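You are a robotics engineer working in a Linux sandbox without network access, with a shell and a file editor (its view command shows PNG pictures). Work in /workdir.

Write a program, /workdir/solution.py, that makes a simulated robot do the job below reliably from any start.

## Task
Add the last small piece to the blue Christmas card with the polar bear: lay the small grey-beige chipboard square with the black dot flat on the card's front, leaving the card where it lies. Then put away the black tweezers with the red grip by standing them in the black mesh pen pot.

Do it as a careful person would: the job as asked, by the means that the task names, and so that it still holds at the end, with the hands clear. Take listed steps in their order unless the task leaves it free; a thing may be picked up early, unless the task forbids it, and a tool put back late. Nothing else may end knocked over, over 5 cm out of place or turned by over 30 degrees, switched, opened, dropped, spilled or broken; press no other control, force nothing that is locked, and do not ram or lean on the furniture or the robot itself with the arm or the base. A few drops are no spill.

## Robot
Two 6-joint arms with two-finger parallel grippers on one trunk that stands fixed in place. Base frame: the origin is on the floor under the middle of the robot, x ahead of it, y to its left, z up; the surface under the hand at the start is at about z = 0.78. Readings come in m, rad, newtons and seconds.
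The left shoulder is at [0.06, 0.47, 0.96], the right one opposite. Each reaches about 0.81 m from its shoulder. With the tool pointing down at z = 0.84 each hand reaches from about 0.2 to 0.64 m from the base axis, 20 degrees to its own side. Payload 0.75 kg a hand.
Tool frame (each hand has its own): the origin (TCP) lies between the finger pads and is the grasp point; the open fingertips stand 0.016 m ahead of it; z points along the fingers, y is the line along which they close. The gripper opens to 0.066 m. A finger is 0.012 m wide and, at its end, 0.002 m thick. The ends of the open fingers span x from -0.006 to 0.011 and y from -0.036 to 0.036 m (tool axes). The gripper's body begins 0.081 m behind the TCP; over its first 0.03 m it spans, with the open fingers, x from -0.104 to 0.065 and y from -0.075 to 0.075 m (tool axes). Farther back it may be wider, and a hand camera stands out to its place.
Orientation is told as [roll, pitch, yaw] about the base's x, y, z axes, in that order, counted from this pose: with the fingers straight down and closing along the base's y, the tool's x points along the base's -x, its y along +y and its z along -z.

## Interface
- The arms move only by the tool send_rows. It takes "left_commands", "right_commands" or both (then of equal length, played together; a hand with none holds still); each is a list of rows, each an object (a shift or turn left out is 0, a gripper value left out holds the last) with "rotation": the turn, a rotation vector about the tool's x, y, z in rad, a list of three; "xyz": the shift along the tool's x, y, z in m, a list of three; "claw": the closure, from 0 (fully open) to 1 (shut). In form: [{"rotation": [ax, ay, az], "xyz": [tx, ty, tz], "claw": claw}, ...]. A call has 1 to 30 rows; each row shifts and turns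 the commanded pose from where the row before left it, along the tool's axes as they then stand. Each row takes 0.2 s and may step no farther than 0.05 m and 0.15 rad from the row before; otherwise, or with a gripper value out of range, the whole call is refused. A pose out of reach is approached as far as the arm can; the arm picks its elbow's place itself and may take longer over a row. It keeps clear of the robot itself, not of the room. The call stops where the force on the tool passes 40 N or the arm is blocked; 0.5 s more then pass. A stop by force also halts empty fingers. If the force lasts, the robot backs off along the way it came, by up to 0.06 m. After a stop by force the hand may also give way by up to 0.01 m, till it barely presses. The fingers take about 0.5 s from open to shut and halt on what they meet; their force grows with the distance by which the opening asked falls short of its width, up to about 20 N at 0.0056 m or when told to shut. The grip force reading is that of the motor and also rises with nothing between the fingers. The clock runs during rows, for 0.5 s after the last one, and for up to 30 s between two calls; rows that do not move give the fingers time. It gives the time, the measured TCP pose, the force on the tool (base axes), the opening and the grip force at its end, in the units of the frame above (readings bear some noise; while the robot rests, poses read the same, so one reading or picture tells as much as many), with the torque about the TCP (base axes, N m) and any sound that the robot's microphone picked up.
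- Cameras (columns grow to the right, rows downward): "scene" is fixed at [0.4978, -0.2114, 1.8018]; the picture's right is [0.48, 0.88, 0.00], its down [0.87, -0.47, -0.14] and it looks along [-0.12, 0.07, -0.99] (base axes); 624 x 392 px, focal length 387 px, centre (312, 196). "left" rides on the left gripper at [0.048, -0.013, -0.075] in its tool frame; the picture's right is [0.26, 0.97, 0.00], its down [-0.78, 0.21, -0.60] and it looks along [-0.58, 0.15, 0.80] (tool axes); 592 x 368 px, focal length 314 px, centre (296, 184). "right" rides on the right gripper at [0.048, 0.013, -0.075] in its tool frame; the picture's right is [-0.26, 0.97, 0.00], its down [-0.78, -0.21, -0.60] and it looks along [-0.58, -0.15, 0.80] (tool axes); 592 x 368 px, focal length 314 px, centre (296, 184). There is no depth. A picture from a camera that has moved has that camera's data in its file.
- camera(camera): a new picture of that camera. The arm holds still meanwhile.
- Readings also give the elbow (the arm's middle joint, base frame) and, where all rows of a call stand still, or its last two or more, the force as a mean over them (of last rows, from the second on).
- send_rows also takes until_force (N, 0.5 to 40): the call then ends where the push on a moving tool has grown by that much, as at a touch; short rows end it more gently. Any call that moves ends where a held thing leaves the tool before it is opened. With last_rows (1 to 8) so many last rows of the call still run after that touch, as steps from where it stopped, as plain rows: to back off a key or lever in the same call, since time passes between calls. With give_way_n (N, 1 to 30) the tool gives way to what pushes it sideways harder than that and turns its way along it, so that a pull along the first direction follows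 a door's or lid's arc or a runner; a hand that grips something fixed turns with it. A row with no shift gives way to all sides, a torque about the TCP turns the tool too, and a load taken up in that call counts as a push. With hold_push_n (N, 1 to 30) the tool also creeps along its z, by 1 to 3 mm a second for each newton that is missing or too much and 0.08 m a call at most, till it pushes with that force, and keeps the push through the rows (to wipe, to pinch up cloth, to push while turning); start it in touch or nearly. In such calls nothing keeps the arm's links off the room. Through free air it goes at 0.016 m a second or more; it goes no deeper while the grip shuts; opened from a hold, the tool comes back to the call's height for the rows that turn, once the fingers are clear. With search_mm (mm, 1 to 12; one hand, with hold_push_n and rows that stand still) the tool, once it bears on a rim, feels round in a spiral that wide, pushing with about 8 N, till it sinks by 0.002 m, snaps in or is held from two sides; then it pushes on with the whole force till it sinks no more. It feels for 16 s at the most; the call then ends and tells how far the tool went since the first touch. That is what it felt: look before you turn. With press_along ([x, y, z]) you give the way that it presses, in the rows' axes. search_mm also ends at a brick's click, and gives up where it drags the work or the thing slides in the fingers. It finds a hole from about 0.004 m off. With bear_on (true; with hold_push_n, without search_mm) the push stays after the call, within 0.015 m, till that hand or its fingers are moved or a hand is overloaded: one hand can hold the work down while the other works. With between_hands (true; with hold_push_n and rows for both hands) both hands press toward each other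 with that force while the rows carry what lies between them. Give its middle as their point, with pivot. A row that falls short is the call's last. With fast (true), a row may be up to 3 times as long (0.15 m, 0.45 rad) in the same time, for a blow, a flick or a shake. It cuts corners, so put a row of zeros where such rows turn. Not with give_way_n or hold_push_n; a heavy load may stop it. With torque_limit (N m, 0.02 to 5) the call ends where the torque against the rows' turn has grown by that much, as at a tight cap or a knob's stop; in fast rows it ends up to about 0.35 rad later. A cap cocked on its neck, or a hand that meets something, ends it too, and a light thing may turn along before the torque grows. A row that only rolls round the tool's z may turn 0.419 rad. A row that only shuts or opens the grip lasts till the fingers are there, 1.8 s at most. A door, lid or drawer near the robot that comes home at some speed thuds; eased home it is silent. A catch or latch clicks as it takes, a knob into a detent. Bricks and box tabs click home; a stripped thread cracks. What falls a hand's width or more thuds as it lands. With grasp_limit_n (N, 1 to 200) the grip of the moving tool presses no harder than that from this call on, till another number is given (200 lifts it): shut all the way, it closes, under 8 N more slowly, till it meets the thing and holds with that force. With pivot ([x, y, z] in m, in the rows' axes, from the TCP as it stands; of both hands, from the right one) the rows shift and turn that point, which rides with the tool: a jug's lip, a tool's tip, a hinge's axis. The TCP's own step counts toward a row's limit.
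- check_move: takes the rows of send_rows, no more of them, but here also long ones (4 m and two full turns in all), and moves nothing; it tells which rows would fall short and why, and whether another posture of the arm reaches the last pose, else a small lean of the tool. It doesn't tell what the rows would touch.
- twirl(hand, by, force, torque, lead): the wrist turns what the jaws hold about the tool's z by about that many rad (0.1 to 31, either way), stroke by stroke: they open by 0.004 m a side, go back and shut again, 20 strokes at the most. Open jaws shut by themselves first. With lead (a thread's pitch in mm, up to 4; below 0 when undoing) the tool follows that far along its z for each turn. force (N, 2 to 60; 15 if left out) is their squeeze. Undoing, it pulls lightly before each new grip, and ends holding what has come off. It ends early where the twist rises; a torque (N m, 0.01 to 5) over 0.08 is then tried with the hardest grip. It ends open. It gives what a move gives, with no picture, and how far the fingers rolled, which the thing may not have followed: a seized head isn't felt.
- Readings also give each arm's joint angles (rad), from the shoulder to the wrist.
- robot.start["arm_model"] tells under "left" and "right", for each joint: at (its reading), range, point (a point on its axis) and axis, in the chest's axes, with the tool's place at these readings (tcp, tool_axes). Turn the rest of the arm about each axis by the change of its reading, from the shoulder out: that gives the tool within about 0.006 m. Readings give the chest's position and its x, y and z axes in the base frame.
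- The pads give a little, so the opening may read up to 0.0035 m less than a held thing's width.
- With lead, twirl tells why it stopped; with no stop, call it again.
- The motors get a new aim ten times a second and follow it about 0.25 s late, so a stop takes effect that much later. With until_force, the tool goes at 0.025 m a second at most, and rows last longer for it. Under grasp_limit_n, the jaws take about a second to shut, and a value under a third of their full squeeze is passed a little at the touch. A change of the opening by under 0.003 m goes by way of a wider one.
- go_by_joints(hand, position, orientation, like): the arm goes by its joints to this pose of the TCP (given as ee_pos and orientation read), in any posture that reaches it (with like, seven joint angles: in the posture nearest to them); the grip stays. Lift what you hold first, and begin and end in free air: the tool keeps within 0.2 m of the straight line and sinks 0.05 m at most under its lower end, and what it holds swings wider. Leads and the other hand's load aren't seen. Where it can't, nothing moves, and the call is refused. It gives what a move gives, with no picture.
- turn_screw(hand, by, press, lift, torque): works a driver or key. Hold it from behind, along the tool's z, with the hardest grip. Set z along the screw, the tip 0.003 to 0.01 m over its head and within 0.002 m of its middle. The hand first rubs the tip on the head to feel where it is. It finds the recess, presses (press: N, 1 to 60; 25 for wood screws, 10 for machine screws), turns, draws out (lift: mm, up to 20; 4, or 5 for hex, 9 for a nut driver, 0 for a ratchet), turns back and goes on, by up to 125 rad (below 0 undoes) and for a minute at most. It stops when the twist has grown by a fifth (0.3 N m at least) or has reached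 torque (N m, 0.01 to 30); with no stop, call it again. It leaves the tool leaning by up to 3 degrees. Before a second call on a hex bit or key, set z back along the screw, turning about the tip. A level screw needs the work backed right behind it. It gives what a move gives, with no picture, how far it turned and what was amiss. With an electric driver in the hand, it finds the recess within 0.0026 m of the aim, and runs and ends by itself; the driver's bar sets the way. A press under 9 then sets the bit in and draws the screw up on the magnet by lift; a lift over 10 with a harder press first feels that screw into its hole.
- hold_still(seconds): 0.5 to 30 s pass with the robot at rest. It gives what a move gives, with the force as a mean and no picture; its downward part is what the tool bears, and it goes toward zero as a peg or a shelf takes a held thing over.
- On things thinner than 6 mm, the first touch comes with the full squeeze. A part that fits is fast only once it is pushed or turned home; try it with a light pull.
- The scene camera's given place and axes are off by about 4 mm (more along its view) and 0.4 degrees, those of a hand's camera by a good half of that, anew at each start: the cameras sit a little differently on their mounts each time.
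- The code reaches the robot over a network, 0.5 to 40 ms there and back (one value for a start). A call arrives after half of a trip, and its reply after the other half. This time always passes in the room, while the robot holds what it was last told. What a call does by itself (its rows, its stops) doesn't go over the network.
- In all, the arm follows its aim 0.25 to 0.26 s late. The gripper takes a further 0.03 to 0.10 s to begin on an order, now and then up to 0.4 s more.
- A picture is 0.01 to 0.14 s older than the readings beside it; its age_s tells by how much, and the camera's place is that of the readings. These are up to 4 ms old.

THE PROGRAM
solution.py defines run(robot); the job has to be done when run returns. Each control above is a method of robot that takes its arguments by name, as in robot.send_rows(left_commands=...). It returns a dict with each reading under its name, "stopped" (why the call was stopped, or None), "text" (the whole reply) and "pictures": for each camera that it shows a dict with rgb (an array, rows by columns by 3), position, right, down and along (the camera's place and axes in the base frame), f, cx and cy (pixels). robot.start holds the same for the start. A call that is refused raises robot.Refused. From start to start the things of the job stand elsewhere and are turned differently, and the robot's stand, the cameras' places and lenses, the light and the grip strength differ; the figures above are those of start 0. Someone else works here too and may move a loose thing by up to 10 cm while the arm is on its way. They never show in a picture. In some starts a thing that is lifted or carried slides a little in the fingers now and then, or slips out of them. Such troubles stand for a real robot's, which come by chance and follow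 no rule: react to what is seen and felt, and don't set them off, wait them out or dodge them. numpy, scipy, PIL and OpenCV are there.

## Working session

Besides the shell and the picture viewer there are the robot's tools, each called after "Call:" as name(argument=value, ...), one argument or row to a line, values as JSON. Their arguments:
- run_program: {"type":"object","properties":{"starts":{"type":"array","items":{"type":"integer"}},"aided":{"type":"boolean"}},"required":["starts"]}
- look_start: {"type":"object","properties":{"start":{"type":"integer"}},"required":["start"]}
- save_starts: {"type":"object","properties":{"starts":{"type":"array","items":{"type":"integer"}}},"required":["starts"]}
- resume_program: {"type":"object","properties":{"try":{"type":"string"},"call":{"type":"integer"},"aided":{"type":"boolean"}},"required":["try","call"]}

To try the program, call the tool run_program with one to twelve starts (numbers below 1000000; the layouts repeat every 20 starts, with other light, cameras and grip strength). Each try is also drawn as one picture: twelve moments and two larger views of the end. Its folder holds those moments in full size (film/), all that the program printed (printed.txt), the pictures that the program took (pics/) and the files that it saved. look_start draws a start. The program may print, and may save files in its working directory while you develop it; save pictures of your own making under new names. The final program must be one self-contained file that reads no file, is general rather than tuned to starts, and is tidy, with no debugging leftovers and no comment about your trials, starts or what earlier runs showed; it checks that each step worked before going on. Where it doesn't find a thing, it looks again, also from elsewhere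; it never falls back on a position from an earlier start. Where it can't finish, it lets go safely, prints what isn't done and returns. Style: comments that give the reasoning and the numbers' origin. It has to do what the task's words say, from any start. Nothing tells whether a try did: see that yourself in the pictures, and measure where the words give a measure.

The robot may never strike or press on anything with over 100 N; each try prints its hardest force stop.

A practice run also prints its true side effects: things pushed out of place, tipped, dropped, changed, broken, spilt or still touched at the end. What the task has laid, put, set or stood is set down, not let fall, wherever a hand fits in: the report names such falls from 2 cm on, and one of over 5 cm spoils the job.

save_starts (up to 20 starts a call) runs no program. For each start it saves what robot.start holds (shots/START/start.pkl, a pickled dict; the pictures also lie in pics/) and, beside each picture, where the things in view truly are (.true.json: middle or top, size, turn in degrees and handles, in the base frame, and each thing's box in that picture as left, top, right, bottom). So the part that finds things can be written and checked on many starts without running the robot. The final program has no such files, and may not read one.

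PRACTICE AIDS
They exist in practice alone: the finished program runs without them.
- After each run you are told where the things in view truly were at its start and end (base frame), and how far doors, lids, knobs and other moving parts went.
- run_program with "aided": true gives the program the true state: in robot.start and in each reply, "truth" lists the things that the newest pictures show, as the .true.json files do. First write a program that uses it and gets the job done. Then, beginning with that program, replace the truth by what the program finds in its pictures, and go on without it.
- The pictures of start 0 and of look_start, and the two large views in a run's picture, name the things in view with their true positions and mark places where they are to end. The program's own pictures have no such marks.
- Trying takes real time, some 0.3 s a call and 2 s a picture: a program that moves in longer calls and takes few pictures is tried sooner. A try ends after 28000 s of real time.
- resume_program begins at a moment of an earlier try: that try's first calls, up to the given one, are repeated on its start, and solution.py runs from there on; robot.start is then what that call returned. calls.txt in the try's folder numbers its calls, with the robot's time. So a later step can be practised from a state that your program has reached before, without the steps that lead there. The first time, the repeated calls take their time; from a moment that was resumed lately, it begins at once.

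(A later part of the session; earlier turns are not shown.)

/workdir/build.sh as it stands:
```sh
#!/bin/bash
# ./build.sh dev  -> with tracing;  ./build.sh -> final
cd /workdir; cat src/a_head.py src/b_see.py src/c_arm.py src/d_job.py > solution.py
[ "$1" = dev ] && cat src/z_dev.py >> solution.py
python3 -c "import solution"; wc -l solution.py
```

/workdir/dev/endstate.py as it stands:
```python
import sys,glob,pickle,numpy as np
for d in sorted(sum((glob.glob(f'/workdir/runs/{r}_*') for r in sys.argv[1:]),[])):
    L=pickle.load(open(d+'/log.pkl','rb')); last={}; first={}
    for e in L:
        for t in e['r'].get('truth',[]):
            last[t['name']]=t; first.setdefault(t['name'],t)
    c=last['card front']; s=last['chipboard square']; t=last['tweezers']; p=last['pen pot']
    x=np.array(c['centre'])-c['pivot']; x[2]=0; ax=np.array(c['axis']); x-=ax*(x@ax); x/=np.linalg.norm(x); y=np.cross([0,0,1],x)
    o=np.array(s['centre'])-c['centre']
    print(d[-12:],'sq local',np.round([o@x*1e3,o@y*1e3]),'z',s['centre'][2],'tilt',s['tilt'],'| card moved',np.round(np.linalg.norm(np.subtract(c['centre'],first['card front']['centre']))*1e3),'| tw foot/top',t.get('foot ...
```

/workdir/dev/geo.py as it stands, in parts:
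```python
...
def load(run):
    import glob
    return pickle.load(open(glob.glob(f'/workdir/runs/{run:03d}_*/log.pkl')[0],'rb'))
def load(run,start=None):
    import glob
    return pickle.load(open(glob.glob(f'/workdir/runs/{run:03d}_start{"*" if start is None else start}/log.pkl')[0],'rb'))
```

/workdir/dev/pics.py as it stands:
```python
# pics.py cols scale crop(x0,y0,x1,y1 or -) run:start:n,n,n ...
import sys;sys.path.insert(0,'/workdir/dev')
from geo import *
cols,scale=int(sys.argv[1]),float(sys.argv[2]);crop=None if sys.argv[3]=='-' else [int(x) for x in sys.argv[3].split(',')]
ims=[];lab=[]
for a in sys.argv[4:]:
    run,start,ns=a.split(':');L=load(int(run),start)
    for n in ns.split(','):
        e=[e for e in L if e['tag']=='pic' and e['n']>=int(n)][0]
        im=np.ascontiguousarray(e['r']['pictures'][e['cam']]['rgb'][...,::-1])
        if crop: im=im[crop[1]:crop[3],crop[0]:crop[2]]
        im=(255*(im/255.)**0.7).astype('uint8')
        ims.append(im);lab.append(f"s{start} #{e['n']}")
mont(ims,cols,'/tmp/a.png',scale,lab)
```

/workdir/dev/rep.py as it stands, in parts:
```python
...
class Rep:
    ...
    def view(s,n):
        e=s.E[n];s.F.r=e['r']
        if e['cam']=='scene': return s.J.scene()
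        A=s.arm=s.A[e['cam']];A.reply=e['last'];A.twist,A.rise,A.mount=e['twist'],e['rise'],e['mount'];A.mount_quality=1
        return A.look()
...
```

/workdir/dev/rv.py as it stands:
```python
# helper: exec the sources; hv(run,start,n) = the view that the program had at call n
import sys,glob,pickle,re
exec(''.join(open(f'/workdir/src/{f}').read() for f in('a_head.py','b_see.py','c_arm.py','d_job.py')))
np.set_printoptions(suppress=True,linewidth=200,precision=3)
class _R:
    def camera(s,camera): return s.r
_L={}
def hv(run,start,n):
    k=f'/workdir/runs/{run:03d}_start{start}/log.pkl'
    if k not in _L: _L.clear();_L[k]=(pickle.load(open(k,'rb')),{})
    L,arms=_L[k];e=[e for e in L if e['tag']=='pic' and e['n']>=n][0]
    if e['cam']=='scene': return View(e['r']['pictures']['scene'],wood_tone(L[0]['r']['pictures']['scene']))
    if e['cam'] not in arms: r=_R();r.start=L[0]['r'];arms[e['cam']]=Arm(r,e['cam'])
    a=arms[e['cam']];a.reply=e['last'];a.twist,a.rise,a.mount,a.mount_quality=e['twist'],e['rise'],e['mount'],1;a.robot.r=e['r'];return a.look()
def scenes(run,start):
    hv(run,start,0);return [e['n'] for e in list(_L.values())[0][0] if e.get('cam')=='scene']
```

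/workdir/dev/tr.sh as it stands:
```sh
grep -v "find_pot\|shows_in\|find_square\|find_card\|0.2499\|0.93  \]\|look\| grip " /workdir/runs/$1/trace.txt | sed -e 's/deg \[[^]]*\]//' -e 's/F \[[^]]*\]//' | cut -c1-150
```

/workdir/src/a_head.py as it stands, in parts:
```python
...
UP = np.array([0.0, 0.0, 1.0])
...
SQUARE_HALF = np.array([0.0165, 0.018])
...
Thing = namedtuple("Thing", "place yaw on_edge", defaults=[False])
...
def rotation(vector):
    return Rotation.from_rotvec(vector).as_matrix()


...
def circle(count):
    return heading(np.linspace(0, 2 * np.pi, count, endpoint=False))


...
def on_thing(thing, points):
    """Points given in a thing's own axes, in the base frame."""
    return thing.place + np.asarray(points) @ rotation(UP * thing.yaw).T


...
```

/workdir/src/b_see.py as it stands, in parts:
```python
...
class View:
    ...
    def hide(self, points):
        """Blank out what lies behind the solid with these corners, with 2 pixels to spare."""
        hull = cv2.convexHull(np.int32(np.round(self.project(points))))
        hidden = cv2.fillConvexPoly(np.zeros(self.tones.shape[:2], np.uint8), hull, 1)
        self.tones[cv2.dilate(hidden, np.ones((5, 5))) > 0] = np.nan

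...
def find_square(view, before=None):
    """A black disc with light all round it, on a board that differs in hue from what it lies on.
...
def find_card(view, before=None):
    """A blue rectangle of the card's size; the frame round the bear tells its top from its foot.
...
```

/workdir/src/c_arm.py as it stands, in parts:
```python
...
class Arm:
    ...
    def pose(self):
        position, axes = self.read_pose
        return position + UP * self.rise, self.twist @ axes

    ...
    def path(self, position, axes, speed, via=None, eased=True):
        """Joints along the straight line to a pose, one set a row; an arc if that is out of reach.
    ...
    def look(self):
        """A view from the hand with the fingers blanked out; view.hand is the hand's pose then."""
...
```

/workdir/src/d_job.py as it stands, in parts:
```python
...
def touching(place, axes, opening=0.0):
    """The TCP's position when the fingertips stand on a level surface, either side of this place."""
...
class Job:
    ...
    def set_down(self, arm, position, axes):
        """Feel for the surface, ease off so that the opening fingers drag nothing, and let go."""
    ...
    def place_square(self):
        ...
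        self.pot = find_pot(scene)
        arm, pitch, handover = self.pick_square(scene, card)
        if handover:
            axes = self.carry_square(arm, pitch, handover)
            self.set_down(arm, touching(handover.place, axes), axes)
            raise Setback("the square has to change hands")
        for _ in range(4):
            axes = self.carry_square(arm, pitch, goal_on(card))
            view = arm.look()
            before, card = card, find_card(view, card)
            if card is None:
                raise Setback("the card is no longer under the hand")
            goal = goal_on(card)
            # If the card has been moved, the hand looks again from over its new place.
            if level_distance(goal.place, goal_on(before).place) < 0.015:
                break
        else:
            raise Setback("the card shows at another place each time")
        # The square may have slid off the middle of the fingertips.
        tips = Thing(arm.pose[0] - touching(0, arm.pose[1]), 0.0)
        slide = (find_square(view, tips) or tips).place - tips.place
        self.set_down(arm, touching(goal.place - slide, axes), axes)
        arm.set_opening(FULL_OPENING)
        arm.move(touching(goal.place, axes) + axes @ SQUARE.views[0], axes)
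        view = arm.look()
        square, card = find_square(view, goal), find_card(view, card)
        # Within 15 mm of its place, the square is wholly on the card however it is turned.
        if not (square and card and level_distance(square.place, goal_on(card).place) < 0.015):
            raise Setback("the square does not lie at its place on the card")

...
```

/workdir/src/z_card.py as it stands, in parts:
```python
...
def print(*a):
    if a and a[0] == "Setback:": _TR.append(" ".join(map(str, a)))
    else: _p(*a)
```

```bash
cd /workdir; sh dev/tr.sh 081_start256 | sed -n '1,75p' | grep -E "chip|card|Setback|touch"
```

```text
chipboar[0.395, 0.216, 0.781] y119.0 t0 tweezers[0.688, -0.139, 0.791] y-99.0 t2 pen pot[0.413, -0.351, 0.829] y176.0 t0 card fro[0.403, 0.032, 0.782]
#14(3) t25.1 l touch_down to [0.3976 0.2169 0.796 ] err [-1.2  0.6 -1.1]   w50.4/0.9  
#16(1) t27.0 l set_opening  w35.4/9.4  chipboar[0.394, 0.215, 0.781] y119.0 t0
#18(1) t29.5 l move to [0.3961 0.2164 0.819 ] err [-0.2 -0.1  2.2]   w35.4/9.8  chipboar[0.393, 0.215, 0.806] y119.0 t0
#19(1) t33.2 l move to [0.3941 0.033  0.819 ] err [ -3.8  46.5 -13. ]   w20.7/0.0 ! chipboar[0.393, 0.085, 0.784] y71.0 t0
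Setback: stopped in row 16 (left hand): the held thing left the tool; the commanded pose is now the measured one
#43(2) t69.5 l touch_down to [0.3985 0.0868 0.7978] err [-0.2 -1.1  1.7]   w62.0/0.0  chipboar[0.394, 0.084, 0.784] y71.0 t0 card fro[0.404, 0.031, 0.
#45(1) t72.3 l set_opening  w32.3/9.1  chipboar[0.398, 0.078, 0.784] y41.0 t1 card fro[0.403, 0.024, 0.782] yNone tNone
#47(1) t74.7 l move to [0.3983 0.0853 0.8212] err [ 0.2 -1.5  1.3]   w32.3/9.5  chipboar[0.399, 0.076, 0.809] y41.0 t1
#48(1) t76.2 l move to [0.3941 0.033  0.819 ] err [ 4.1 42.9  1.6]   w17.6/0.1 ! chipboar[0.399, 0.071, 0.784] y33.0 t2
Setback: stopped in row 5 (left hand): the held thing left the tool; the commanded pose is now the measured one
#75(3) t116.2 l touch_down to [0.4036 0.0732 0.8007] err [ 1.9 -1.1 -0.9]   w49.9/0.0  chipboar[0.401, 0.068, 0.784] y33.0 t2 card fro[0.405, 0.022, 0
#77(1) t118.3 l set_opening  w32.3/8.3  chipboar[0.403, 0.07, 0.784] y34.0 t1 card fro[0.403, 0.021, 0.782] yNone tNone
#78(1) t119.3 l set_opening  w32.3/9.1  chipboar[0.403, 0.069, 0.784] y34.0 t1 card fro[0.403, 0.02, 0.782] yNone tNone
#79(1) t120.8 l move to [0.4071 0.0725 0.8245] err [ 0.1  0.1 -1.1]   w32.3/8.4  chipboar[0.403, 0.07, 0.806] y34.0 t2
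#80(1) t123.6 l move to [0.397  0.0253 0.8207] err [ 0.5  1.2 -1.4]   w32.3/8.2  chipboar[0.392, 0.022, 0.802] y56.0 t1
#82(1) t125.0 l move to [0.3866 0.0215 0.8097] err [0.2 0.1 0.2]   w32.3/8.4  chipboar[0.381, 0.017, 0.793] y56.0 t1
#84(2) t127.5 l touch_down to [0.3866 0.0215 0.8027] err [ 0.1 -0.2 -0.3]   w32.3/8.6  chipboar[0.381, 0.017, 0.785] y56.0 t1
#85(1) t128.6 l move to [0.3867 0.0213 0.8034] err [ 0.  -0.1  2. ]   w32.3/8.9  chipboar[0.381, 0.017, 0.788] y55.0 t1
#86(1) t130.6 l set_opening  w41.4/0.0  chipboar[0.381, 0.017, 0.785] y55.0 t0
#106(2) t169.9 r touch_down to [ 0.6836 -0.1435  0.8083] err [ 1.  -0.5  2.1]   w27.9/0.1  
```

```bash
cd /workdir; cat src/a_head.py | sed -n 1,75p; grep -n "def find_card" -A48 src/b_see.py; ls runs/081_start258/pics | head -24
```

```text
"""Lay the chipboard square on the Christmas card, then stand the tweezers in the pen pot.

The fixed camera tells roughly where things are. The arm's readings are degrees off, so
before a grasp the hand finds its true tilt and height from two pictures of the table's
texture, and from then on it steers by its own camera. Each thing is looked at again just
before it is touched, and each step is checked and, if need be, done again.

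Lengths are in metres and angles in radians, in the base frame unless told otherwise.
"""
import copy
from collections import namedtuple
from contextlib import suppress
from itertools import product

import cv2
import numpy as np
from scipy.ndimage import gaussian_filter, gaussian_filter1d
from scipy.optimize import least_squares
from scipy.spatial.transform import Rotation

DEG = np.pi / 180
UP = np.array([0.0, 0.0, 1.0])

# The room. The table's height is given; the cutting mat on it is 6 mm thick.
TABLE_Z = 0.780
MAT_Z = 0.786
SAFE_Z = 0.93       # with the TCP this high, the fingers pass 3 cm over the pot, the tallest thing
# Middle and half size of the part of the table that the arms can get to.
WORK_MIDDLE = (0.54, -0.05)
WORK_HALF = (0.32, 0.58)
SAME_PLACE = 0.025  # by this much two cameras may differ about the place of a thing that has not moved

# The things' shapes, measured in rectified close-up pictures.
SQUARE_HALF = np.array([0.0165, 0.018])
SQUARE_TOP = 0.001
DOT_PLACE = np.array([0.0, 0.0045, 0.0])    # from the square's middle
DOT_RADIUS = 0.009
CARD_HALF = np.array([0.0695, 0.0535])      # the card's x runs from its fold to the greeting
CARD_TOP = 0.005                            # its raised middle panel
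STAMP_X = -0.0125                           # the dark blue frame round the bear
STAMP_HALF = np.array([0.0235, 0.0195])
# Middle, half size and height of the card's front, panel and bear, and of the bow's loop and ends.
CARD_LAYERS = np.array([[0, 0, 70, 54, 1], [0, 0, 56, 39, 3], [-13, 0, 25, 22, 4],
                        [1, -32, 14, 23, 7], [11, -63, 16, 12, 5]]) * 0.001
# The ribbon bow reaches to (-3, -9) mm on the card; here the square lies flat beside it.
LAY_PLACE = np.array([-0.015, 0.013, 0.0])
# On the tweezers, with x along them, from the surface under the spot to grip. That spot is
# on the red pad at their middle, where they are too broad to roll over between the fingers.
PAD = np.array([0.002, 0.0, 0.0125])
PAD_ON_EDGE = np.array([0.002, 0.0055, 0.008])      # after a fall there may be one to either side
PAD_AREA = np.pi * 0.0145 * 0.007
ENDS = np.array([[-0.057, 0.0, 0.005], [0.063, 0.0, 0.005]])
POT_RADIUS = 0.039                          # middle of the rim's wire
POT_HEIGHT = 0.098
POT_FLOOR = 0.003

# The hand, in tool axes, with y counted outward from a finger's inner face: the two corners
# of a fingertip and the edges that run back from them, triangulated with the hand's camera.
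TIP_NEAR = np.array([0.0092, 0.0, 0.016])
TIP_FAR = np.array([-0.0012, 0.0, 0.016])
EDGE_NEAR = np.array([0.178, 0.507, -1.0])
EDGE_FAR = np.array([-0.359, 0.098, -1.0])
FULL_OPENING = 0.066

# A thing's middle at the height of the surface that it lies on, its turn about z, and how it lies.
Thing = namedtuple("Thing", "place yaw on_edge", defaults=[False])


class Setback(Exception):
    """A step did not go as it should; the message tells what was seen or felt."""


# ---------------------------------------------------------------- geometry

def rotation(vector):
192:def find_card(view, before=None):
193-    """A blue rectangle of the card's size; the frame round the bear tells its top from its foot.
194-
195-    A quarter of it has to show, which rules out the other blue things on the table. Near where
196-    it was seen before, and turned much as it was, less will do. Such a view may hide whole sides,
197-    so the card stays where it was unless 2 cm of an edge speak for a shift (of up to 3 cm).
198-    """
199-    step = 0.002
200-    middle, half, yaws, least = WORK_MIDDLE, WORK_HALF, np.arange(0, 360, 4) * DEG, 0.25
201-    if before:
202-        middle, half, yaws, least = before.place, 0.2, before.yaw + np.arange(-21, 22, 3) * DEG, 0.08
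203-    points, tones = view.plan(TABLE_Z + CARD_TOP, step, middle, half)
204-    # Where the camera's red is overexposed, the mat looks as blue as the card, but plain.
205-    patterned = cv2.morphologyEx(np.nan_to_num(tones[..., RED]), cv2.MORPH_GRADIENT, np.ones((9, 9))) > 0.1
206-    blue = patterned & (tones[..., LIGHT] > -0.7) & (tones[..., RED] < -0.18)
207-    evidence = np.float32(blue - 1.0 * is_wood(tones) - 0.2 * is_mat(tones))
208-    deep = np.float32(capped(np.minimum(tones[..., RED] + 0.3, 0), -0.4) * blue)
209-    cells = np.mgrid[-45:46, -45:46].transpose(1, 2, 0) * step
210-    doubt = 0.02 * np.minimum(level_distance(points, before.place), 0.03) / step ** 2 if before else 0
211-    best, card = -np.inf, None
212-    for yaw in yaws:
213-        local = cells @ rotation(UP * yaw)[:2, :2]
214-        edge = (np.abs(local) - CARD_HALF).max(-1)
215-        frame = np.abs((np.abs(local - [STAMP_X, 0]) - STAMP_HALF).max(-1))
216-        score = cv2.filter2D(evidence, -1, np.float32(edge < 0), borderType=cv2.BORDER_CONSTANT)
217-        score += cv2.filter2D(deep, -1, np.float32(3 * (frame < 0.003) - (frame < 0.009))) - doubt
218-        if score.max() > best:
219-            best, card = score.max(), Thing(points[peak(score)], yaw)
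220-    if best * step ** 2 < least * 4 * CARD_HALF.prod():
221-        return None
222-    return Thing(set_on_surface(view, card.place, CARD_TOP, 0.1), card.yaw)
223-
224-
225-def find_pot(view):
226-    """A thin dark ring at the rim's height straight above a dark disc on the table."""
227-    step = 0.002
228-    points, low = view.plan(TABLE_Z + POT_FLOOR, step)
229-    high = view.plan(TABLE_Z + POT_HEIGHT - 0.001, step)[1]
230-    rim = ring_steps(high[..., LIGHT], POT_RADIUS / step, POT_RADIUS / step + 3, 36)
231-    foot = ring_steps(low[..., LIGHT], POT_RADIUS / step - 4, POT_RADIUS / step + 3, 36)
232-    score = (2 * capped(rim, 0.9).mean(0) + capped(foot, 0.4).mean(0)) / 3
233-    if score.max() < 0.45:
234-        return None
235-    return Thing(points[peak(score)] - UP * POT_FLOOR, 0.0)
236-
237-
238-def find_rim(view, pot):
239-    """The pot within 11 cm of where it was, by its rim alone, which is near the hand's camera.
240-
000_left.json
000_left.png
000_right.json
000_right.png
000_scene.json
000_scene.png
006_scene.json
006_scene.png
010_left.json
010_left.png
012_left.json
012_left.png
017_left.json
017_left.png
020_left.json
020_left.png
027_left.json
027_left.png
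039_left.json
039_left.png
043_scene.json
043_scene.png
047_right.json
047_right.png
```

```bash
cd /workdir; python3 dev/pics.py 2 1 - 081:258:27,39; ls dev
```

```text
bare.py
cacherim.py
cachetw.py
canon.py
cmds.py
cmptw.py
colstat.py
early.py
endst.py
endstate.py
evaltw.py
explib.py
fing.py
fing2.py
fr.py
fr2.py
geo.py
inpot.py
jumps.py
kin.py
lagfit.py
mont.py
moved.py
pics.py
plane.py
potfit.py
pull.py
reach.py
rep.py
rimstat.py
rv.py
sqcal.py
sqslips.py
sub.py
t1.py
t2.py
t2.sh
t3.py
t4.py
t5.py
t6.py
t7.py
t8.py
tarm.py
tbias.py
tcard.py
tcorr.py
tdot.py
tdraw.py
tedge.py
teleports.py
tfoot.py
tfuzz.py
theld.py
thover.py
tlean.py
tlev2.py
tlev3.py
tn2.py
tnear.py
tpad.py
tplan.py
tpot2.py
tpot3.py
tpotreach.py
tr.sh
treach.py
tri.py
tscene.py
tsee.py
tsize.py
tsq2.py
tsq3.py
twall.py
twall2.py
twall3.py
twslips.py
twviews.py
tyaw.py
```

View /tmp/a.png

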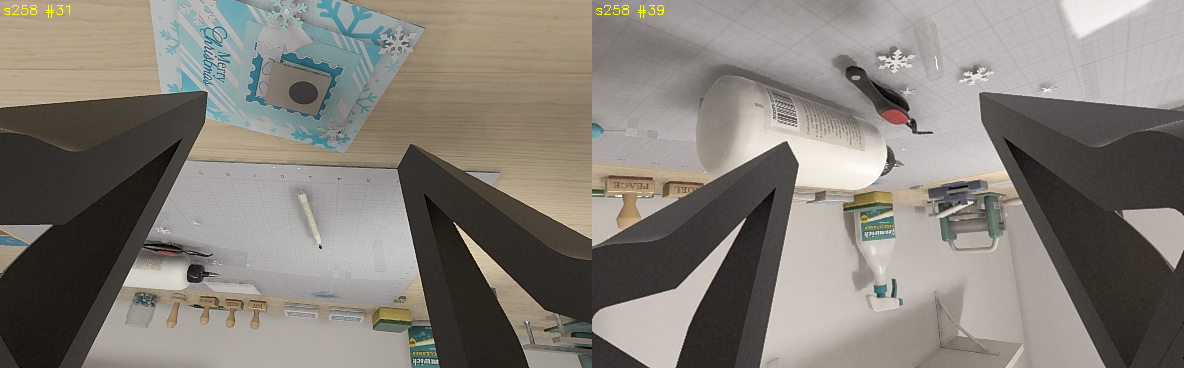

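View /workdir/runs/081_start258/pics/027_left.png

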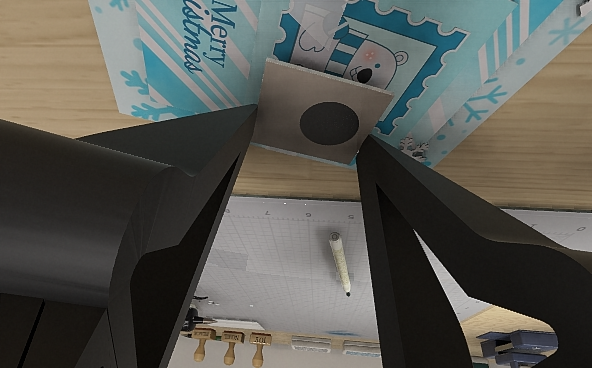

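```bash
cd /workdir; python3 dev/endstate.py 060 064 067 068 076 080 081 | python3 -c "
import sys,re,numpy as np
P=[]
for l in sys.stdin:
    m=re.search(r'local \[\s*(\S+)\s+(\S+?)\s*\] z (\S+) tilt (\S+)',l)
    if m:
        P.append([float(x) for x in m.groups()])
        if P[-1][3]>0: print(l.strip()[:80])
P=np.array(P); ok=np.abs(P[:,:2]).max(1)<40
print(len(P),P[ok].mean(0),P[ok].std(0))
"; cat dev/theld.py | head -40
```

```text
064_start194 sq local [-10.   7.] z 0.785 tilt 1 | card moved 4.0 | tw foot/top 
068_start207 sq local [-11.   8.] z 0.785 tilt 1 | card moved 0.0 | tw foot/top 
076_start227 sq local [-11.   8.] z 0.785 tilt 1 | card moved 1.0 | tw foot/top 
076_start230 sq local [-29. -37.] z 0.784 tilt 6 | card moved 50.0 | tw foot/top
081_start258 sq local [-15.   3.] z 0.786 tilt 2 | card moved 1.0 | tw foot/top 
84 [-14.67857143  11.52380952   0.785        0.13095238] [4.65515770e+00 6.10323137e+00 1.54303350e-04 7.03389107e-01]
exec(open('/workdir/dev/rv.py').read())
import os
from multiprocessing import Pool
def one(d):
    run,start=int(d.split('/')[-1][:3]),int(d.split('start')[-1]);hv(run,start,0);L=list(_L.values())[0][0];out=[]
    for e in L:
        if e['tag']=='pic' and e['cam']!='scene' and 0.029<e['last'][e['cam']+'_width']<0.05 and e['last'][e['cam']+'_grasp_force']>5:
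            v=hv(run,start,e['n']);p,A=v.hand;tips=Thing(p-touching(0,A),0.);s=find_square(v,tips)
            out.append('None#%d'%e['n'] if s is None else str(np.round(((s.place-tips.place)@rotation(UP*hand_yaw(A)))[:2]*1e3).astype(int)))
    return f'{run}:{start} '+''.join(out)
with Pool(8) as P: print(' | '.join(P.map(one,sorted(sum((glob.glob(f'/workdir/runs/{r}_*') for r in sys.argv[1:]),[])))))
```

```bash
cd /workdir; cat dev/rv.py; grep -n "def hide" -A12 src/b_see.py; grep -n "def is_wood" -A8 src/b_see.py; grep -n "def circle" -A5 src/*.py
```

```text
# helper: exec the sources; hv(run,start,n) = the view that the program had at call n
import sys,glob,pickle,re
exec(''.join(open(f'/workdir/src/{f}').read() for f in('a_head.py','b_see.py','c_arm.py','d_job.py')))
np.set_printoptions(suppress=True,linewidth=200,precision=3)
class _R:
    def camera(s,camera): return s.r
_L={}
def hv(run,start,n):
    k=f'/workdir/runs/{run:03d}_start{start}/log.pkl'
    if k not in _L: _L.clear();_L[k]=(pickle.load(open(k,'rb')),{})
    L,arms=_L[k];e=[e for e in L if e['tag']=='pic' and e['n']>=n][0]
    if e['cam']=='scene': return View(e['r']['pictures']['scene'],wood_tone(L[0]['r']['pictures']['scene']))
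    if e['cam'] not in arms: r=_R();r.start=L[0]['r'];arms[e['cam']]=Arm(r,e['cam'])
    a=arms[e['cam']];a.reply=e['last'];a.twist,a.rise,a.mount,a.mount_quality=e['twist'],e['rise'],e['mount'],1;a.robot.r=e['r'];return a.look()
def scenes(run,start):
    hv(run,start,0);return [e['n'] for e in list(_L.values())[0][0] if e.get('cam')=='scene']
59:    def hide(self, points):
60-        """Blank out what lies behind the solid with these corners, with 2 pixels to spare."""
61-        hull = cv2.convexHull(np.int32(np.round(self.project(points))))
62-        hidden = cv2.fillConvexPoly(np.zeros(self.tones.shape[:2], np.uint8), hull, 1)
63-        self.tones[cv2.dilate(hidden, np.ones((5, 5))) > 0] = np.nan
64-
65-    def moved(self, pivot, turn, shift):
66-        other = copy.copy(self)
67-        other.axes = turn @ self.axes
68-        other.position = pivot + turn @ (self.position - pivot) + shift
69-        return other
70-
71-
79:def is_wood(tones):
80-    return (np.abs(tones) < [0.8, 0.1, 0.11]).all(-1)
81-
82-
83-def is_mat(tones):
84-    return (np.abs(tones - [0, -0.10, -0.23]) < [0.7, 0.08, 0.1]).all(-1)
85-
86-
87-def surface_under(view, place, radius):
src/a_head.py:92:def circle(count):
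src/a_head.py-93-    return heading(np.linspace(0, 2 * np.pi, count, endpoint=False))
src/a_head.py-94-
src/a_head.py-95-
src/a_head.py-96-def wrapped(angle, period=2 * np.pi):
src/a_head.py-97-    return (angle + period / 2) % period - period / 2
```

```bash
cd /workdir; cat > dev/theld2.py <<'EOF'
exec(open('/workdir/dev/rv.py').read())
from multiprocessing import Pool
cv2.setNumThreads(1)
def tr(r,name):
    for t in r.get('truth') or []:
        if t['name']==name: return t
def one(d):
    run,start=int(d.split('/')[-1][:3]),int(d.split('start')[-1]);hv(run,start,0);L=list(_L.values())[0][0];out=[];sc=None
    for e in L:
        if e['tag']!='pic': continue
        if e['cam']=='scene': sc=e['n']
        elif 0.029<e['last'][e['cam']+'_width']<0.05 and e['last'][e['cam']+'_grasp_force']>5:
            ts,tc=tr(e['r'],'chipboard square'),tr(e['r'],'card front')
            if not(ts and tc): continue
            before=find_card(hv(run,start,sc))
            v=hv(run,start,e['n']);p,A=v.hand;tips=Thing(p-touching(0,A),0.);s=find_square(v,tips)
            if s is None or before is None: continue
            c0=find_card(v,before)
            v.hide(on_thing(s,np.c_[np.array([[1,1],[1,-1],[-1,1],[-1,-1]])*0.019,np.zeros(4)]))
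            c1=find_card(v,before)
            if c0 is None or c1 is None: print(run,start,c0,c1);continue
            true=np.array(tc['middle'])-ts['middle']
            f=lambda c:((c.place-s.place-true)@rotation(UP*before.yaw))[:2]*1e3
            out.append([run,start,*f(c0),*f(c1),*f(before)])
    return out
with Pool(8) as P: R=np.array(sum(P.map(one,sorted(sum((glob.glob(f'/workdir/runs/{r}_*') for r in sys.argv[1:]),[]))),[]))
R=R[np.abs(R[:,6:]).max(1)<25]
print(len(R));print('mean',R[:,2:].mean(0));print('std',R[:,2:].std(0));print('max',np.abs(R[:,2:]).max(0))
print(R[np.abs(R[:,2:6]).max(1)>5.5].round(0))
EOF
python3 - <<'EOF'
import pickle
L=pickle.load(open('/workdir/runs/081_start258/log.pkl','rb'))
e=[e for e in L if e['tag']=='pic'][6]
print(e['r'].keys()); print((e['r'].get('truth') or [None])[:2])
EOF
python3 dev/theld2.py 060 064 067 068 076 080 081
```

```text
dict_keys(['stopped', 'text', 'taken', 'truth', 'pictures'])
[{'name': 'chipboard square', 'centre': [0.408, 0.006, 0.786], 'size': [0.033, 0.036, 0.002], 'yaw': -17.0, 'tilt': 2, 'foot_top_z': [0.784, 0.787]}, {'name': 'christmas card', 'centre': [0.399, -0.009, 0.78], 'size': [0.108, 0.14, 0.0], 'yaw': -19.0, 'tilt': 0, 'foot_top_z': [0.78, 0.78]}]multiprocessing.pool.RemoteTraceback: 
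"""
Traceback (most recent call last):
  File "/workdir/dev/theld2.py", line 22, in one
    true=np.array(tc['middle'])-ts['middle']
                  ~~^^^^^^^^^^
KeyError: 'middle'
"""

The above exception was the direct cause of the following exception:

Traceback (most recent call last):
  File "/workdir/dev/theld2.py", line 26, in <module>
    with Pool(8) as P: R=np.array(sum(P.map(one,sorted(sum((glob.glob(f'/workdir/runs/{r}_*') for r in sys.argv[1:]),[]))),[]))
                                      ~~~~~^^^^^^^^^^^^^^^^^^^^^^^^^^^^^^^^^^^^^^^^^^^^^^^^^^^^^^^^^^^^^^^^^^^^^^^^^^^^^^^
KeyError: 'middle'
```

```bash
cd /workdir; sed -i "s/\['middle'\]/['centre']/g" dev/theld2.py; python3 dev/theld2.py 060 064 067 068 076 080 081
```

```text
101
mean [-0.227  0.693 -0.393  0.874  4.346  0.921]
std [4.938 2.562 4.751 2.355 9.714 5.976]
max [15.406  9.573 15.385  8.183 22.613 15.424]
[[ 60. 183.  -6.   5.  -6.   5.  -2.  11.]
 [ 60. 184.  -6.   6.  -6.   6.  -2.  15.]
 [ 60. 185. -12.  -2. -12.  -2.   9.  -1.]
 [ 60. 185. -15.   2. -15.   2.   8.  -2.]
 [ 60. 187.   6.  -1.   4.   0.  -0.   5.]
 [ 64. 195. -12.   0.  -9.   1. -15.   8.]
 [ 64. 197.  10.   0.   6.   2.   2.   2.]
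 [ 64. 198.   4.   6.   5.   8.   5.   8.]
 [ 64. 203.   7.   2.   9.  -0.   2. -10.]
 [ 64. 205. -12.  -2. -12.  -2.   8.  -7.]
 [ 64. 205. -15.   2. -13.   2.   7.  -8.]
 [ 67. 206.   7.   1.   7.   1.   0.  -2.]
 [ 67. 207.   6.  -0.   6.  -0. -13.  -2.]
 [ 67. 215.  -7.   1.  -7.   1.  -8.   3.]
 [ 67. 217.   6.  -0.   4.   1.   2.  -0.]
 [ 76. 227.   3.  -7.   3.  -7.  -1. -11.]
 [ 76. 237.  13.   6.  13.   6.  12.   9.]
 [ 80. 245. -11.   1. -11.   1.   5.  -1.]
 [ 80. 245. -14.   2. -14.   2.   4.  -0.]
 [ 81. 254.   9.   1.   7.   5.  14.   7.]
 [ 81. 258.   2. -10.   2.  -1.  13.  -2.]
 [ 81. 259.  11.   5.  11.   5.  13.   4.]]
```

```bash
cd /workdir; sed -i "s/v.hide(on_thing.*/v.hide(s.place+circle(12)*np.hypot(*SQUARE_HALF))/" dev/theld2.py; python3 dev/theld2.py 060 064 067 068 076 080 081 | awk 'NR<=4'; python3 - <<'EOF'
import sys
sys.path.insert(0,'/workdir/dev'); from sub import sub
sub('d_job.py',[('''            view = arm.look()
            before, card = card, find_card(view, card)
''','''            view = arm.look()
            # The square may have slid off the middle of the fingertips, and its colour may pass for wood.
            tips = Thing(arm.pose[0] - touching(0, arm.pose[1]), 0.0)
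            held = find_square(view, tips) or tips
            view.hide(held.place + circle(12) * np.hypot(*SQUARE_HALF))
            before, card = card, find_card(view, card)
'''),('''        # The square may have slid off the middle of the fingertips.
        tips = Thing(arm.pose[0] - touching(0, arm.pose[1]), 0.0)
        slide = (find_square(view, tips) or tips).place - tips.place
        self.set_down(arm, touching(goal.place - slide, axes), axes)
''','''        self.set_down(arm, touching(goal.place + tips.place - held.place, axes), axes)
''')])
EOF
./build.sh dev
```

```text
101
mean [-0.227  0.693 -0.382  0.85   4.346  0.921]
std [4.938 2.562 4.508 2.408 9.714 5.976]
max [15.406  9.573 13.949  8.183 22.613 15.424]
1579 solution.py
```

```bash
cd /workdir; for f in runs/0[2-8]*/trace.txt; do n=$(awk '/Setback.*held thing/{k=0;s=1} /touch_down/{k=1} END{print (s&&!k)}' $f); [ "$n" = 1 ] && echo $f; done; cat src/b_see.py | sed -n 1,191p
```

```text
runs/024_start105/trace.txt
runs/046_start166/trace.txt
runs/067_start208/trace.txt
# ---------------------------------------------------------------- pictures

LIGHT, RED, YELLOW = range(3)


def tones_of(rgb):
    """Log brightness, red over green and green over blue: light and colour cast only shift them."""
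    red, green, blue = np.moveaxis(np.log(np.asarray(rgb, np.float32) + 4), -1, 0)
    return np.dstack([(red + green + blue) / 3, red - green, green - blue])


def sample(image, pixels):
    """The image's values at these (column, row) places; NaN outside it."""
    places = np.clip(pixels, -9, 9999).astype(np.float32).reshape(-1, pixels.shape[-2], 2)
    values = cv2.remap(image, places, None, cv2.INTER_LINEAR, borderValue=(np.nan,) * 3)
    return values.reshape(pixels.shape[:-1] + image.shape[2:])


def capped(values, cap):
    """Evidence from -1 to 1; what is hidden counts neither for nor against."""
    return np.nan_to_num(np.clip(values / cap, -1, 1))


class View:
    """A picture with its camera. Tones are told relative to the table's wood; hidden is NaN.

    On that scale the mat is about (0.1, -0.10, -0.23), the card (0.1, -0.28, -0.23), the red
    pad (-1.0, 0.85, -0.17), and black things are below -0.8 in light.
    """

    def __init__(self, picture, wood=0.0):
        self.tones = tones_of(picture["rgb"]) - np.float32(wood)
        self.position = np.array(picture["position"], float)
        axes = np.column_stack([picture["right"], picture["down"], picture["along"]])
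        self.axes = Rotation.from_matrix(axes).as_matrix()
        self.focal = picture["f"]
        self.centre = np.array([picture["cx"], picture["cy"]]) - 0.5

    def project(self, points):
        local = (points - self.position) @ self.axes
        return self.centre + self.focal * local[..., :2] / np.maximum(local[..., 2:], 1e-4)

    def rays(self, pixels):
        return (pixels - self.centre) / self.focal @ self.axes[:, :2].T + self.axes[:, 2]

    def on_level(self, pixels, z):
        rays = self.rays(pixels)
        return self.position + rays * (z - self.position[2]) / rays[..., 2:]

    def at(self, points):
        return sample(self.tones, self.project(points))

    def plan(self, z, step, middle=WORK_MIDDLE, half=WORK_HALF):
        """A level grid of points and their tones: the picture as if seen from straight above."""
        xs, ys = (m + np.arange(-h, h, step) for m, h in zip(middle, np.broadcast_to(half, 2)))
        points = np.stack(np.meshgrid(xs, ys, z, indexing="ij"), -1)[:, :, 0]
        return points, self.at(points)

    def hide(self, points):
        """Blank out what lies behind the solid with these corners, with 2 pixels to spare."""
        hull = cv2.convexHull(np.int32(np.round(self.project(points))))
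        hidden = cv2.fillConvexPoly(np.zeros(self.tones.shape[:2], np.uint8), hull, 1)
        self.tones[cv2.dilate(hidden, np.ones((5, 5))) > 0] = np.nan

    def moved(self, pivot, turn, shift):
        other = copy.copy(self)
        other.axes = turn @ self.axes
        other.position = pivot + turn @ (self.position - pivot) + shift
        return other


def wood_tone(picture):
    """The table's tone in this camera: the yellower of the bright pixels on the work area."""
    tones = View(picture).plan(TABLE_Z, 0.005)[1].reshape(-1, 3)
    tones = tones[tones[:, LIGHT] > np.nanpercentile(tones[:, LIGHT], 90) - 0.6]
    return np.median(tones[tones[:, YELLOW] > np.percentile(tones[:, YELLOW], 92) - 0.1], axis=0)


def is_wood(tones):
    return (np.abs(tones) < [0.8, 0.1, 0.11]).all(-1)


def is_mat(tones):
    return (np.abs(tones - [0, -0.10, -0.23]) < [0.7, 0.08, 0.1]).all(-1)


def surface_under(view, place, radius):
    """The height of the table or of the mat, whichever shows more of round this place."""
    tones = view.plan(TABLE_Z, 0.003, place, radius)[1]
    return MAT_Z if is_mat(tones).sum() > 2 * is_wood(tones).sum() else TABLE_Z


def set_on_surface(view, point, top, radius):
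    """The foot of a thing whose top, this high above its surface, shows where the point does."""
    z = surface_under(view, point, radius)
    return view.on_level(view.project(point), z + top) - UP * top


def ring_steps(image, inner, outer, count):
    """Round each cell of a plan, by direction: how the value rises from one radius to the other."""
    def shifted(offset):
        matrix = np.float32([[1, 0, -offset[1]], [0, 1, -offset[0]]])
        return cv2.warpAffine(image, matrix, image.shape[::-1], borderValue=np.nan)
    return np.array([shifted(way * outer) - shifted(way * inner) for way in circle(count)])


def peak(score):
    return np.unravel_index(np.argmax(score), score.shape)


def fit_outline(image, outline, guess, spread):
    """Fit outline(parameters) = (pixels, pixels just outside them) to edges where the image rises.

    Gives the parameters and the share of the outline that lies within a pixel of such an edge.
    """
    found = guess = np.array(guess, float)
    for reach in (8, 4, 3):
        pixels, outside = outline(found)
        normals = (outside - pixels) / np.linalg.norm(outside - pixels, axis=1, keepdims=True)
        steps = np.arange(-reach - 2, reach + 2.05, 0.1)
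        profiles = sample(image, pixels[:, None] + normals[:, None] * steps[:, None])
        slopes = gaussian_filter1d(profiles, 8, axis=1, order=1, truncate=2.5)[:, 20:-20]
        slopes = np.nan_to_num(slopes)
        seen = slopes.max(1) > 0
        edges = pixels + normals * steps[20 + slopes.argmax(1), None]

        def misses(parameters):
            return ((outline(parameters)[0] - edges) * normals).sum(1)[seen]

        found = least_squares(lambda x: np.r_[misses(x), 0.5 * (x - guess) / spread], found,
                              loss="soft_l1", f_scale=0.5, x_scale=spread).x
    return found, np.sum(np.abs(misses(found)) < 1) / len(pixels)


# ---------------------------------------------------------------- finding the things

def find_square(view, before=None):
    """A black disc with light all round it, on a board that differs in hue from what it lies on.

    Far things seen at a slant can look like that, so a hand looks only near where it was before.
    """
    step = 0.0015
    middle, half = (before.place, 0.1) if before else ((*WORK_MIDDLE, TABLE_Z), WORK_HALF)
    points, tones = view.plan(middle[2] + SQUARE_TOP, step, middle, half)
    # The dot is glossy: under a highlight it is hardly darker than the board, but still bluer.
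    inner, outer = DOT_RADIUS - 0.0035, DOT_RADIUS + 0.0035
    rises = ring_steps(tones @ np.float32([1, 2, 2]), inner / step, outer / step, 12)
    score = np.sort(np.nan_to_num(rises), axis=0)[2]
    for _ in range(6):
        if score.max() < 0.5:
            break
        near = level_distance(points, points[peak(score)]) < 0.02
        dot = points[near & (score > 0.6 * score.max())].mean(0)
        score[near] = 0
        foot = dot - UP * SQUARE_TOP if before else set_on_surface(view, dot, SQUARE_TOP, 0.05)
        square = board_round(view, foot)
        if square:
            return square
    return None


def board_round(view, dot):
    """The square whose dot is here, or None if no such board shows round it."""
    top = UP * SQUARE_TOP
    ring = view.at(dot + top + circle(24) * (DOT_RADIUS + 0.003))
    if np.isnan(ring).mean() > 0.5:
        return None
    board = np.nanmedian(ring, axis=0)
    if not (abs(board[RED] + 0.02) < 0.1 and -0.25 < board[YELLOW] < -0.04):
        return None
    hues = cv2.GaussianBlur(view.tones - board, (3, 3), 0)[..., [RED, YELLOW]]
    unlike = np.minimum(np.linalg.norm(hues, axis=-1), 0.15)
    sides, normals = rectangle(SQUARE_HALF, 10)

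    def outline(x, margin=0.0):
        thing = Thing(dot + top + [x[0], x[1], 0], x[2])
        return [view.project(on_thing(thing, (sides - DOT_PLACE) * x[3] + normals * out))
                for out in (-margin, 0.002)]

    def contrast(yaw):
        inside, outside = outline([0, 0, yaw, 1], 0.002)
        return capped(sample(unlike, outside) - sample(unlike, inside), 0.1).mean()

    yaw = max(np.arange(0, 360, 4) * DEG, key=contrast)
    # The board's edges reach 0.34 or more, those round other black spots up to 0.25.
    if contrast(yaw) < 0.28:
        return None
    x, _ = fit_outline(unlike, outline, [0, 0, yaw, 1], np.array([0.001, 0.001, 0.05, 0.03]))
    return Thing(on_thing(Thing(dot + [x[0], x[1], 0], x[2]), -DOT_PLACE * x[3]), x[2])
```

```bash
cd /workdir; for r in 046_start166 067_start208; do sh dev/tr.sh $r | grep -B3 -A4 "held thing" | tail -8; ls runs/$r; done; python3 dev/endstate.py 046 067 | grep -E "166|208"
```

```text
#77(2) t143.8 r move to [ 0.494  -0.4115  0.9788] err [-1.6 -0.3 -0.3]   w14.7/5.5  tweezers[0.48, -0.405, 0.959] y159.0 t64
    find_rim [ 466. -391.  766.] y0.0
#79(1) t147.9 r move to [ 0.4658 -0.3932  0.8838] err [-2.8 -1.3 16.7]   w0.0/21.1 ! tweezers[0.464, -0.382, 0.878] y140.0 t4 pen pot[0.443, -0.39, 0.
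Setback: stopped in row 9 (right hand): the held thing left the tool; the commanded pose is now the measured one
#80(1) t148.9 r set_opening  w0.0/21.2  tweezers[0.465, -0.382, 0.877] y141.0 t4
#81(1) t150.0 r set_opening  w19.9/0.0  tweezers[0.467, -0.377, 0.878] y142.0 t4 pen pot[0.444, -0.389, 0.829] y-120.0 t0
#83(2) t152.5 r move to [ 0.4632 -0.3942  0.9045] err [1.1 0.5 3. ]   w19.9/0.2  tweezers[0.467, -0.377, 0.878] y142.0 t6
#84(1) t153.7 r set_opening  w31.8/0.0  
calls.txt
film
film.png
log.pkl
pics
printed.txt
solution.py
trace.txt
#195(1) t384.4 r set_opening  w7.4/4.7  
#196(1) t385.3 r set_opening  w7.4/6.3  
#197(1) t386.8 r move to [ 0.6671 -0.2193  0.8269] err [-0.4  0.6 -1.1]   w7.4/5.8  tweezers[0.663, -0.229, 0.811] y-112.0 t91
Setback: stopped in row 13 (right hand): the held thing left the tool; the commanded pose is now the measured one
#199(1) t390.7 r set_opening  w0.0/10.5  tweezers[0.711, -0.318, 0.795] y-65.0 t180
#200(1) t392.2 r set_opening  w20.0/0.0  
#202(2) t396.1 r move to [ 0.6562 -0.2963  0.8467] err [1.  1.9 1.6]   w20.0/0.0  
#203(1) t397.6 r set_opening  w32.0/0.0  
calls.txt
film
film.png
log.pkl
pics
printed.txt
solution.py
trace.txt
046_start166 sq local [-12.   9.] z 0.785 tilt 0 | card moved 1.0 | tw foot/top [0.871, 0.884] pot moved 2.0
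067_start208 sq local [-18.   7.] z 0.785 tilt 0 | card moved 2.0 | tw foot/top [0.79, 0.799] pot moved 0.0
```

```bash
cd /workdir; sed -n 238,410p src/b_see.py; sed -n 75,124p src/a_head.py
```

```text
def find_rim(view, pot):
    """The pot within 11 cm of where it was, by its rim alone, which is near the hand's camera.

    That makes the hand's tilt matter little, and the rim's size in the picture tells its height.
    The fingers hide up to four fifths of it; of the rest, well over 40 % has to be a dark edge.
    Other edges seldom score over 0.03 and up to 0.08, so a moved pot has to score more than that.
    """
    step = 0.001
    best, found = 0.04, None
    for rise in np.arange(-0.014, 0.015, 0.002):
        points, tones = view.plan(TABLE_Z + POT_HEIGHT + rise, step, pot.place, POT_RADIUS + 0.11)
        rim = ring_steps(tones[..., LIGHT], POT_RADIUS / step, POT_RADIUS / step + 2.5, 48)
        score = (capped(rim, 0.9) - 0.4 * np.isfinite(rim)).mean(0)
        # A short arc fits a range of heights about equally well; then the likelier one wins.
        score -= 0.06 * (level_distance(points, pot.place) > SAME_PLACE) + abs(TABLE_Z + rise - pot.place[2])
        if score.max() > best:
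            best, found = score.max(), Thing(points[peak(score)] - UP * POT_HEIGHT, 0.0)
    return found


def is_pad(tones):
    """Red, even when paled by a sheen to a quarter, and neither brown nor purple.

    The excess of red counts by its brightness, since in black things the grain alone gives any hue.
    """
    light, red, yellow = np.moveaxis(tones, -1, 0)
    hue = (red > np.maximum(0.1, 0.3 + yellow)) & (np.abs(yellow + 0.2) < 0.2)
    return hue & ((red + 0.1) * np.exp(light) > 0.08)


def find_tweezers(view, before=None):
    """Lying tweezers: a red patch in the middle of a thin dark line.

    The place is that of the spot to grip. The yaw is toward the points, or the same way as before.
    """
    step = 0.001
    points, tones = view.plan(MAT_Z + PAD[2], step)
    red = is_pad(tones)
    # Lying on edge they show just a sliver of the pad on either side; these count as one patch.
    count, labels = cv2.connectedComponents(cv2.dilate(np.uint8(red), np.ones((11, 11))))
    yaws, offsets = np.arange(0, 360, 2) * DEG, np.arange(-16, 17) * step
    grid = (heading(yaws)[:, None, None] * np.linspace(0.02, 0.05, 11)[:, None, None]
            + heading(yaws + np.pi / 2)[:, None, None] * offsets[:, None])
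    best, found = 0.35, None
    for label in range(1, count):
        patch = points[red & (labels == label)]
        size = len(patch) * step ** 2 / PAD_AREA
        if not 0.05 < size < 2.5:
            continue
        # From above, a third of a pad shows at most when they lie on edge.
        on_edge = before.on_edge if before else size < 0.6
        ahead, aside, top = PAD_ON_EDGE if on_edge else PAD
        pad = set_on_surface(view, patch.mean(0), top, 0.04)
        unmoved = before and level_distance(pad, before.place) < 0.02
        # By direction from the pad and offset to the side: is it darker there than 10 mm either way?
        light = np.exp(view.at(pad + UP * PAD[2] / 2 + grid)[..., LIGHT])
        ridge = np.fmin(light[..., :-20], light[..., 20:]) - light[..., 10:-10]
        dark, seen = capped(ridge, 0.35).sum(1), np.isfinite(ridge).sum(1)
        dark, seen = (half + np.roll(half, len(yaws) // 2, axis=0)[:, ::-1] for half in (dark, seen))
        score = gaussian_filter(dark / np.maximum(seen, 10), 1.5, mode=["wrap", "nearest"])
        if unmoved:
            score += 0.25   # the fingers, as dark as the tweezers, may be right beside them by now
        if score.max() > best:
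            best, turn = score.max(), peak(score)[0]
            ways = [turn, turn - len(yaws) // 2]
            # Less black shows toward the points than toward the handle.
            way = min(ways, key=lambda i: abs(wrapped(yaws[i] - before.yaw)) if before
                      else np.sum(light[i, :, 8:-8] < 0.4))
            # On edge their curved ends stand up, which a low camera takes for a turn.
            yaw = before.yaw if on_edge and unmoved else yaws[way]
            # And from 3 degrees to one side, only the pad on that side shows.
            side = np.clip(np.sin(direction(view.position - pad) - yaw) / (3 * DEG), -1, 1)
            found = Thing(on_thing(Thing(pad, yaw), [-ahead, -side * aside, 0]), yaw, on_edge)
    return found


def shows_in_pot(view, pot):
    """Whether the tweezers' pad shows halfway down inside the pot: 12 square mm of it at least."""
    points, tones = view.plan(pot.place[2] + POT_HEIGHT / 2, 0.001, pot.place, POT_RADIUS)
    return is_pad(tones)[level_distance(points, pot.place) < 0.03].sum() >= 12


# ---------------------------------------------------------------- the hand's true pose

def texture(view, place, step):
    """A plan of the fine grain of the surface round this place, and where it is bare."""
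    points, tones = view.plan(place[2], step, place, 0.13)
    smooth = cv2.GaussianBlur(tones, (7, 7), 0)
    on_mat = place[2] > (TABLE_Z + MAT_Z) / 2
    bare = is_mat(smooth) if on_mat else is_wood(smooth)
    if on_mat and bare.any():
        # White things on the mat are yellower than it by 0.06 or more.
        bare &= smooth[..., YELLOW] < np.percentile(smooth[bare, YELLOW], 15) + 0.05
    bare = cv2.erode(np.float32(bare), np.ones((7, 7)))
    light = np.nan_to_num(tones[..., LIGHT])
    shade = cv2.GaussianBlur(light * bare, (0, 0), 3) / (cv2.GaussianBlur(bare, (0, 0), 3) + 1e-6)
    return points, (cv2.GaussianBlur(light, (0, 0), 0.8) - shade) * bare, bare


def match_texture(first, second, place, reach):
    """Pixels in two views that show the same patch, each pair with a weight by direction.

    Wood grain fixes a patch across the grain far better than along it, hence the weights.
    """
    step, half = 0.0005, 16
    points, grain_a, bare_a = texture(first, place, step)
    _, grain_b, bare_b = texture(second, place, step)
    usable = cv2.blur(bare_a * bare_b, (2 * half + 1,) * 2) > 0.7
    wide = half + reach
    pairs = []
    for i in range(wide, len(points) - wide, 12):
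        for j in range(wide, len(points) - wide, 12):
            if not usable[i, j]:
                continue
            score = cv2.matchTemplate(grain_b[i - wide:i + wide + 1, j - wide:j + wide + 1],
                                      grain_a[i - half:i + half + 1, j - half:j + half + 1],
                                      cv2.TM_CCOEFF_NORMED)
            u, v = peak(score)
            if score[u, v] < 0.5 or min(u, v) == 0 or max(u, v) == 2 * reach:
                continue
            # A paraboloid through the peak and its neighbours gives the fraction of a cell.
            s = score[u - 1:u + 2, v - 1:v + 2].astype(float)
            mixed = (s[0, 2] + s[2, 0] - s[0, 0] - s[2, 2]) / 4
            bend = [[2 * s[1, 1] - s[0, 1] - s[2, 1], mixed], [mixed, 2 * s[1, 1] - s[1, 0] - s[1, 2]]]
            sharpness, ways = np.linalg.eigh(bend)
            if sharpness[0] < 1e-4:
                continue
            fraction = np.linalg.solve(bend, [s[2, 1] - s[0, 1], s[1, 2] - s[1, 0]]) / 2
            if np.abs(fraction).max() < 1.5:
                shift = np.r_[(fraction + [u, v] - reach) * step, 0]
                pairs.append((first.project(points[i, j]), second.project(points[i, j] + shift),
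                              (ways * np.sqrt(sharpness / sharpness[1])).T))
    if len(pairs) < 25:
        raise Setback("too little of the table's texture shows to level the hand")
    return map(np.array, zip(*pairs))


def level_error(views, pivots, places):
    """The turn and rise of the hand that make two views agree, which show one thing at these places."""
    # Unknowns and their likely sizes: the turn (the 2 to 6 degrees given), the rise, and the
    # far smaller turn and shift by which the error changes from one view to the other.
    spread = np.r_[[4 * DEG] * 3, 0.005, [0.25 * DEG] * 3, [0.0006] * 3]

    def corrected(x):
        return (views[0].moved(pivots[0], rotation(x[:3] + x[4:7]), UP * x[3] + x[7:]),
                views[1].moved(pivots[1], rotation(x[:3]), UP * x[3]))

    def misses(x, z, pixels_a, pixels_b, weights):
        a, b = corrected(x)
        return np.einsum("nij,nj->ni", weights, (a.on_level(pixels_a, z) - b.on_level(pixels_b, z))[:, :2])

    def fitted(x, matches, trust):
        return least_squares(lambda x: np.r_[(misses(x, *matches) * trust).ravel(), x / spread], x,
                             x_scale=spread).x

    # The thing gives a first fit, close enough not to mistake a line of the mat's grid for the next.
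    pixels = [view.project(place[None]) for view, place in zip(views, places)]
    x = fitted(np.zeros(10), (places[1][2], *pixels, np.eye(2)[None]), 1 / 0.0007)
    place = np.r_[places[1][:2], surface_under(views[0], places[0], 0.12)]
    for reach, tolerances in ((7, (2e-3, 1e-3, 4e-4)), (5, (4e-4, 2e-4)), (4, (2e-4, 1e-4))):
        matches = place[2], *match_texture(*corrected(x), place, reach)
        # Narrowing the tolerance sheds false matches and things that stand above the surface.
        for tolerance in tolerances:
            squares = (misses(x, *matches) ** 2).sum(1, keepdims=True)
            x = fitted(x, matches, tolerance / (tolerance ** 2 + squares))
    # By chance, at most one match in seven would come within 0.3 mm in a search of 2 mm.
    if np.mean(squares < 0.0003 ** 2) < 0.25:
        raise Setback("two pictures of the table do not agree")
    return rotation(x[:3]), x[3]

def rotation(vector):
    return Rotation.from_rotvec(vector).as_matrix()


def rotation_vector(matrix):
    return Rotation.from_matrix(matrix).as_rotvec()


def heading(angle):
    """Level unit vectors at these angles from the x axis."""
    return np.stack([np.cos(angle), np.sin(angle), np.zeros_like(angle)], -1)


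def direction(vector):
    return np.arctan2(vector[1], vector[0])


def circle(count):
    return heading(np.linspace(0, 2 * np.pi, count, endpoint=False))


def wrapped(angle, period=2 * np.pi):
    return (angle + period / 2) % period - period / 2


def level_distance(a, b):
    return np.linalg.norm((np.asarray(a) - b)[..., :2], axis=-1)


def on_thing(thing, points):
    """Points given in a thing's own axes, in the base frame."""
    return thing.place + np.asarray(points) @ rotation(UP * thing.yaw).T


def rectangle(half, count):
    """Points along a rectangle's sides, clear of its corners, and their outward normals."""
    normals = np.repeat(circle(4), count, axis=0)
    along = np.tile(np.linspace(-0.8, 0.8, count), 4)[:, None] * np.cross(UP, normals)
    return (normals + along) * [*half, 0], normals


def hand_axes(yaw, pitch=0.0, roll=0.0):
    """Tool axes with the fingers down, then swung toward yaw by pitch and to its left by roll."""
    return Rotation.from_euler("ZXY", [yaw, roll, -pitch]).as_matrix() @ np.diag([-1.0, 1.0, -1.0])


def hand_yaw(axes):
    return np.arctan2(-axes[0, 1], axes[1, 1])
```

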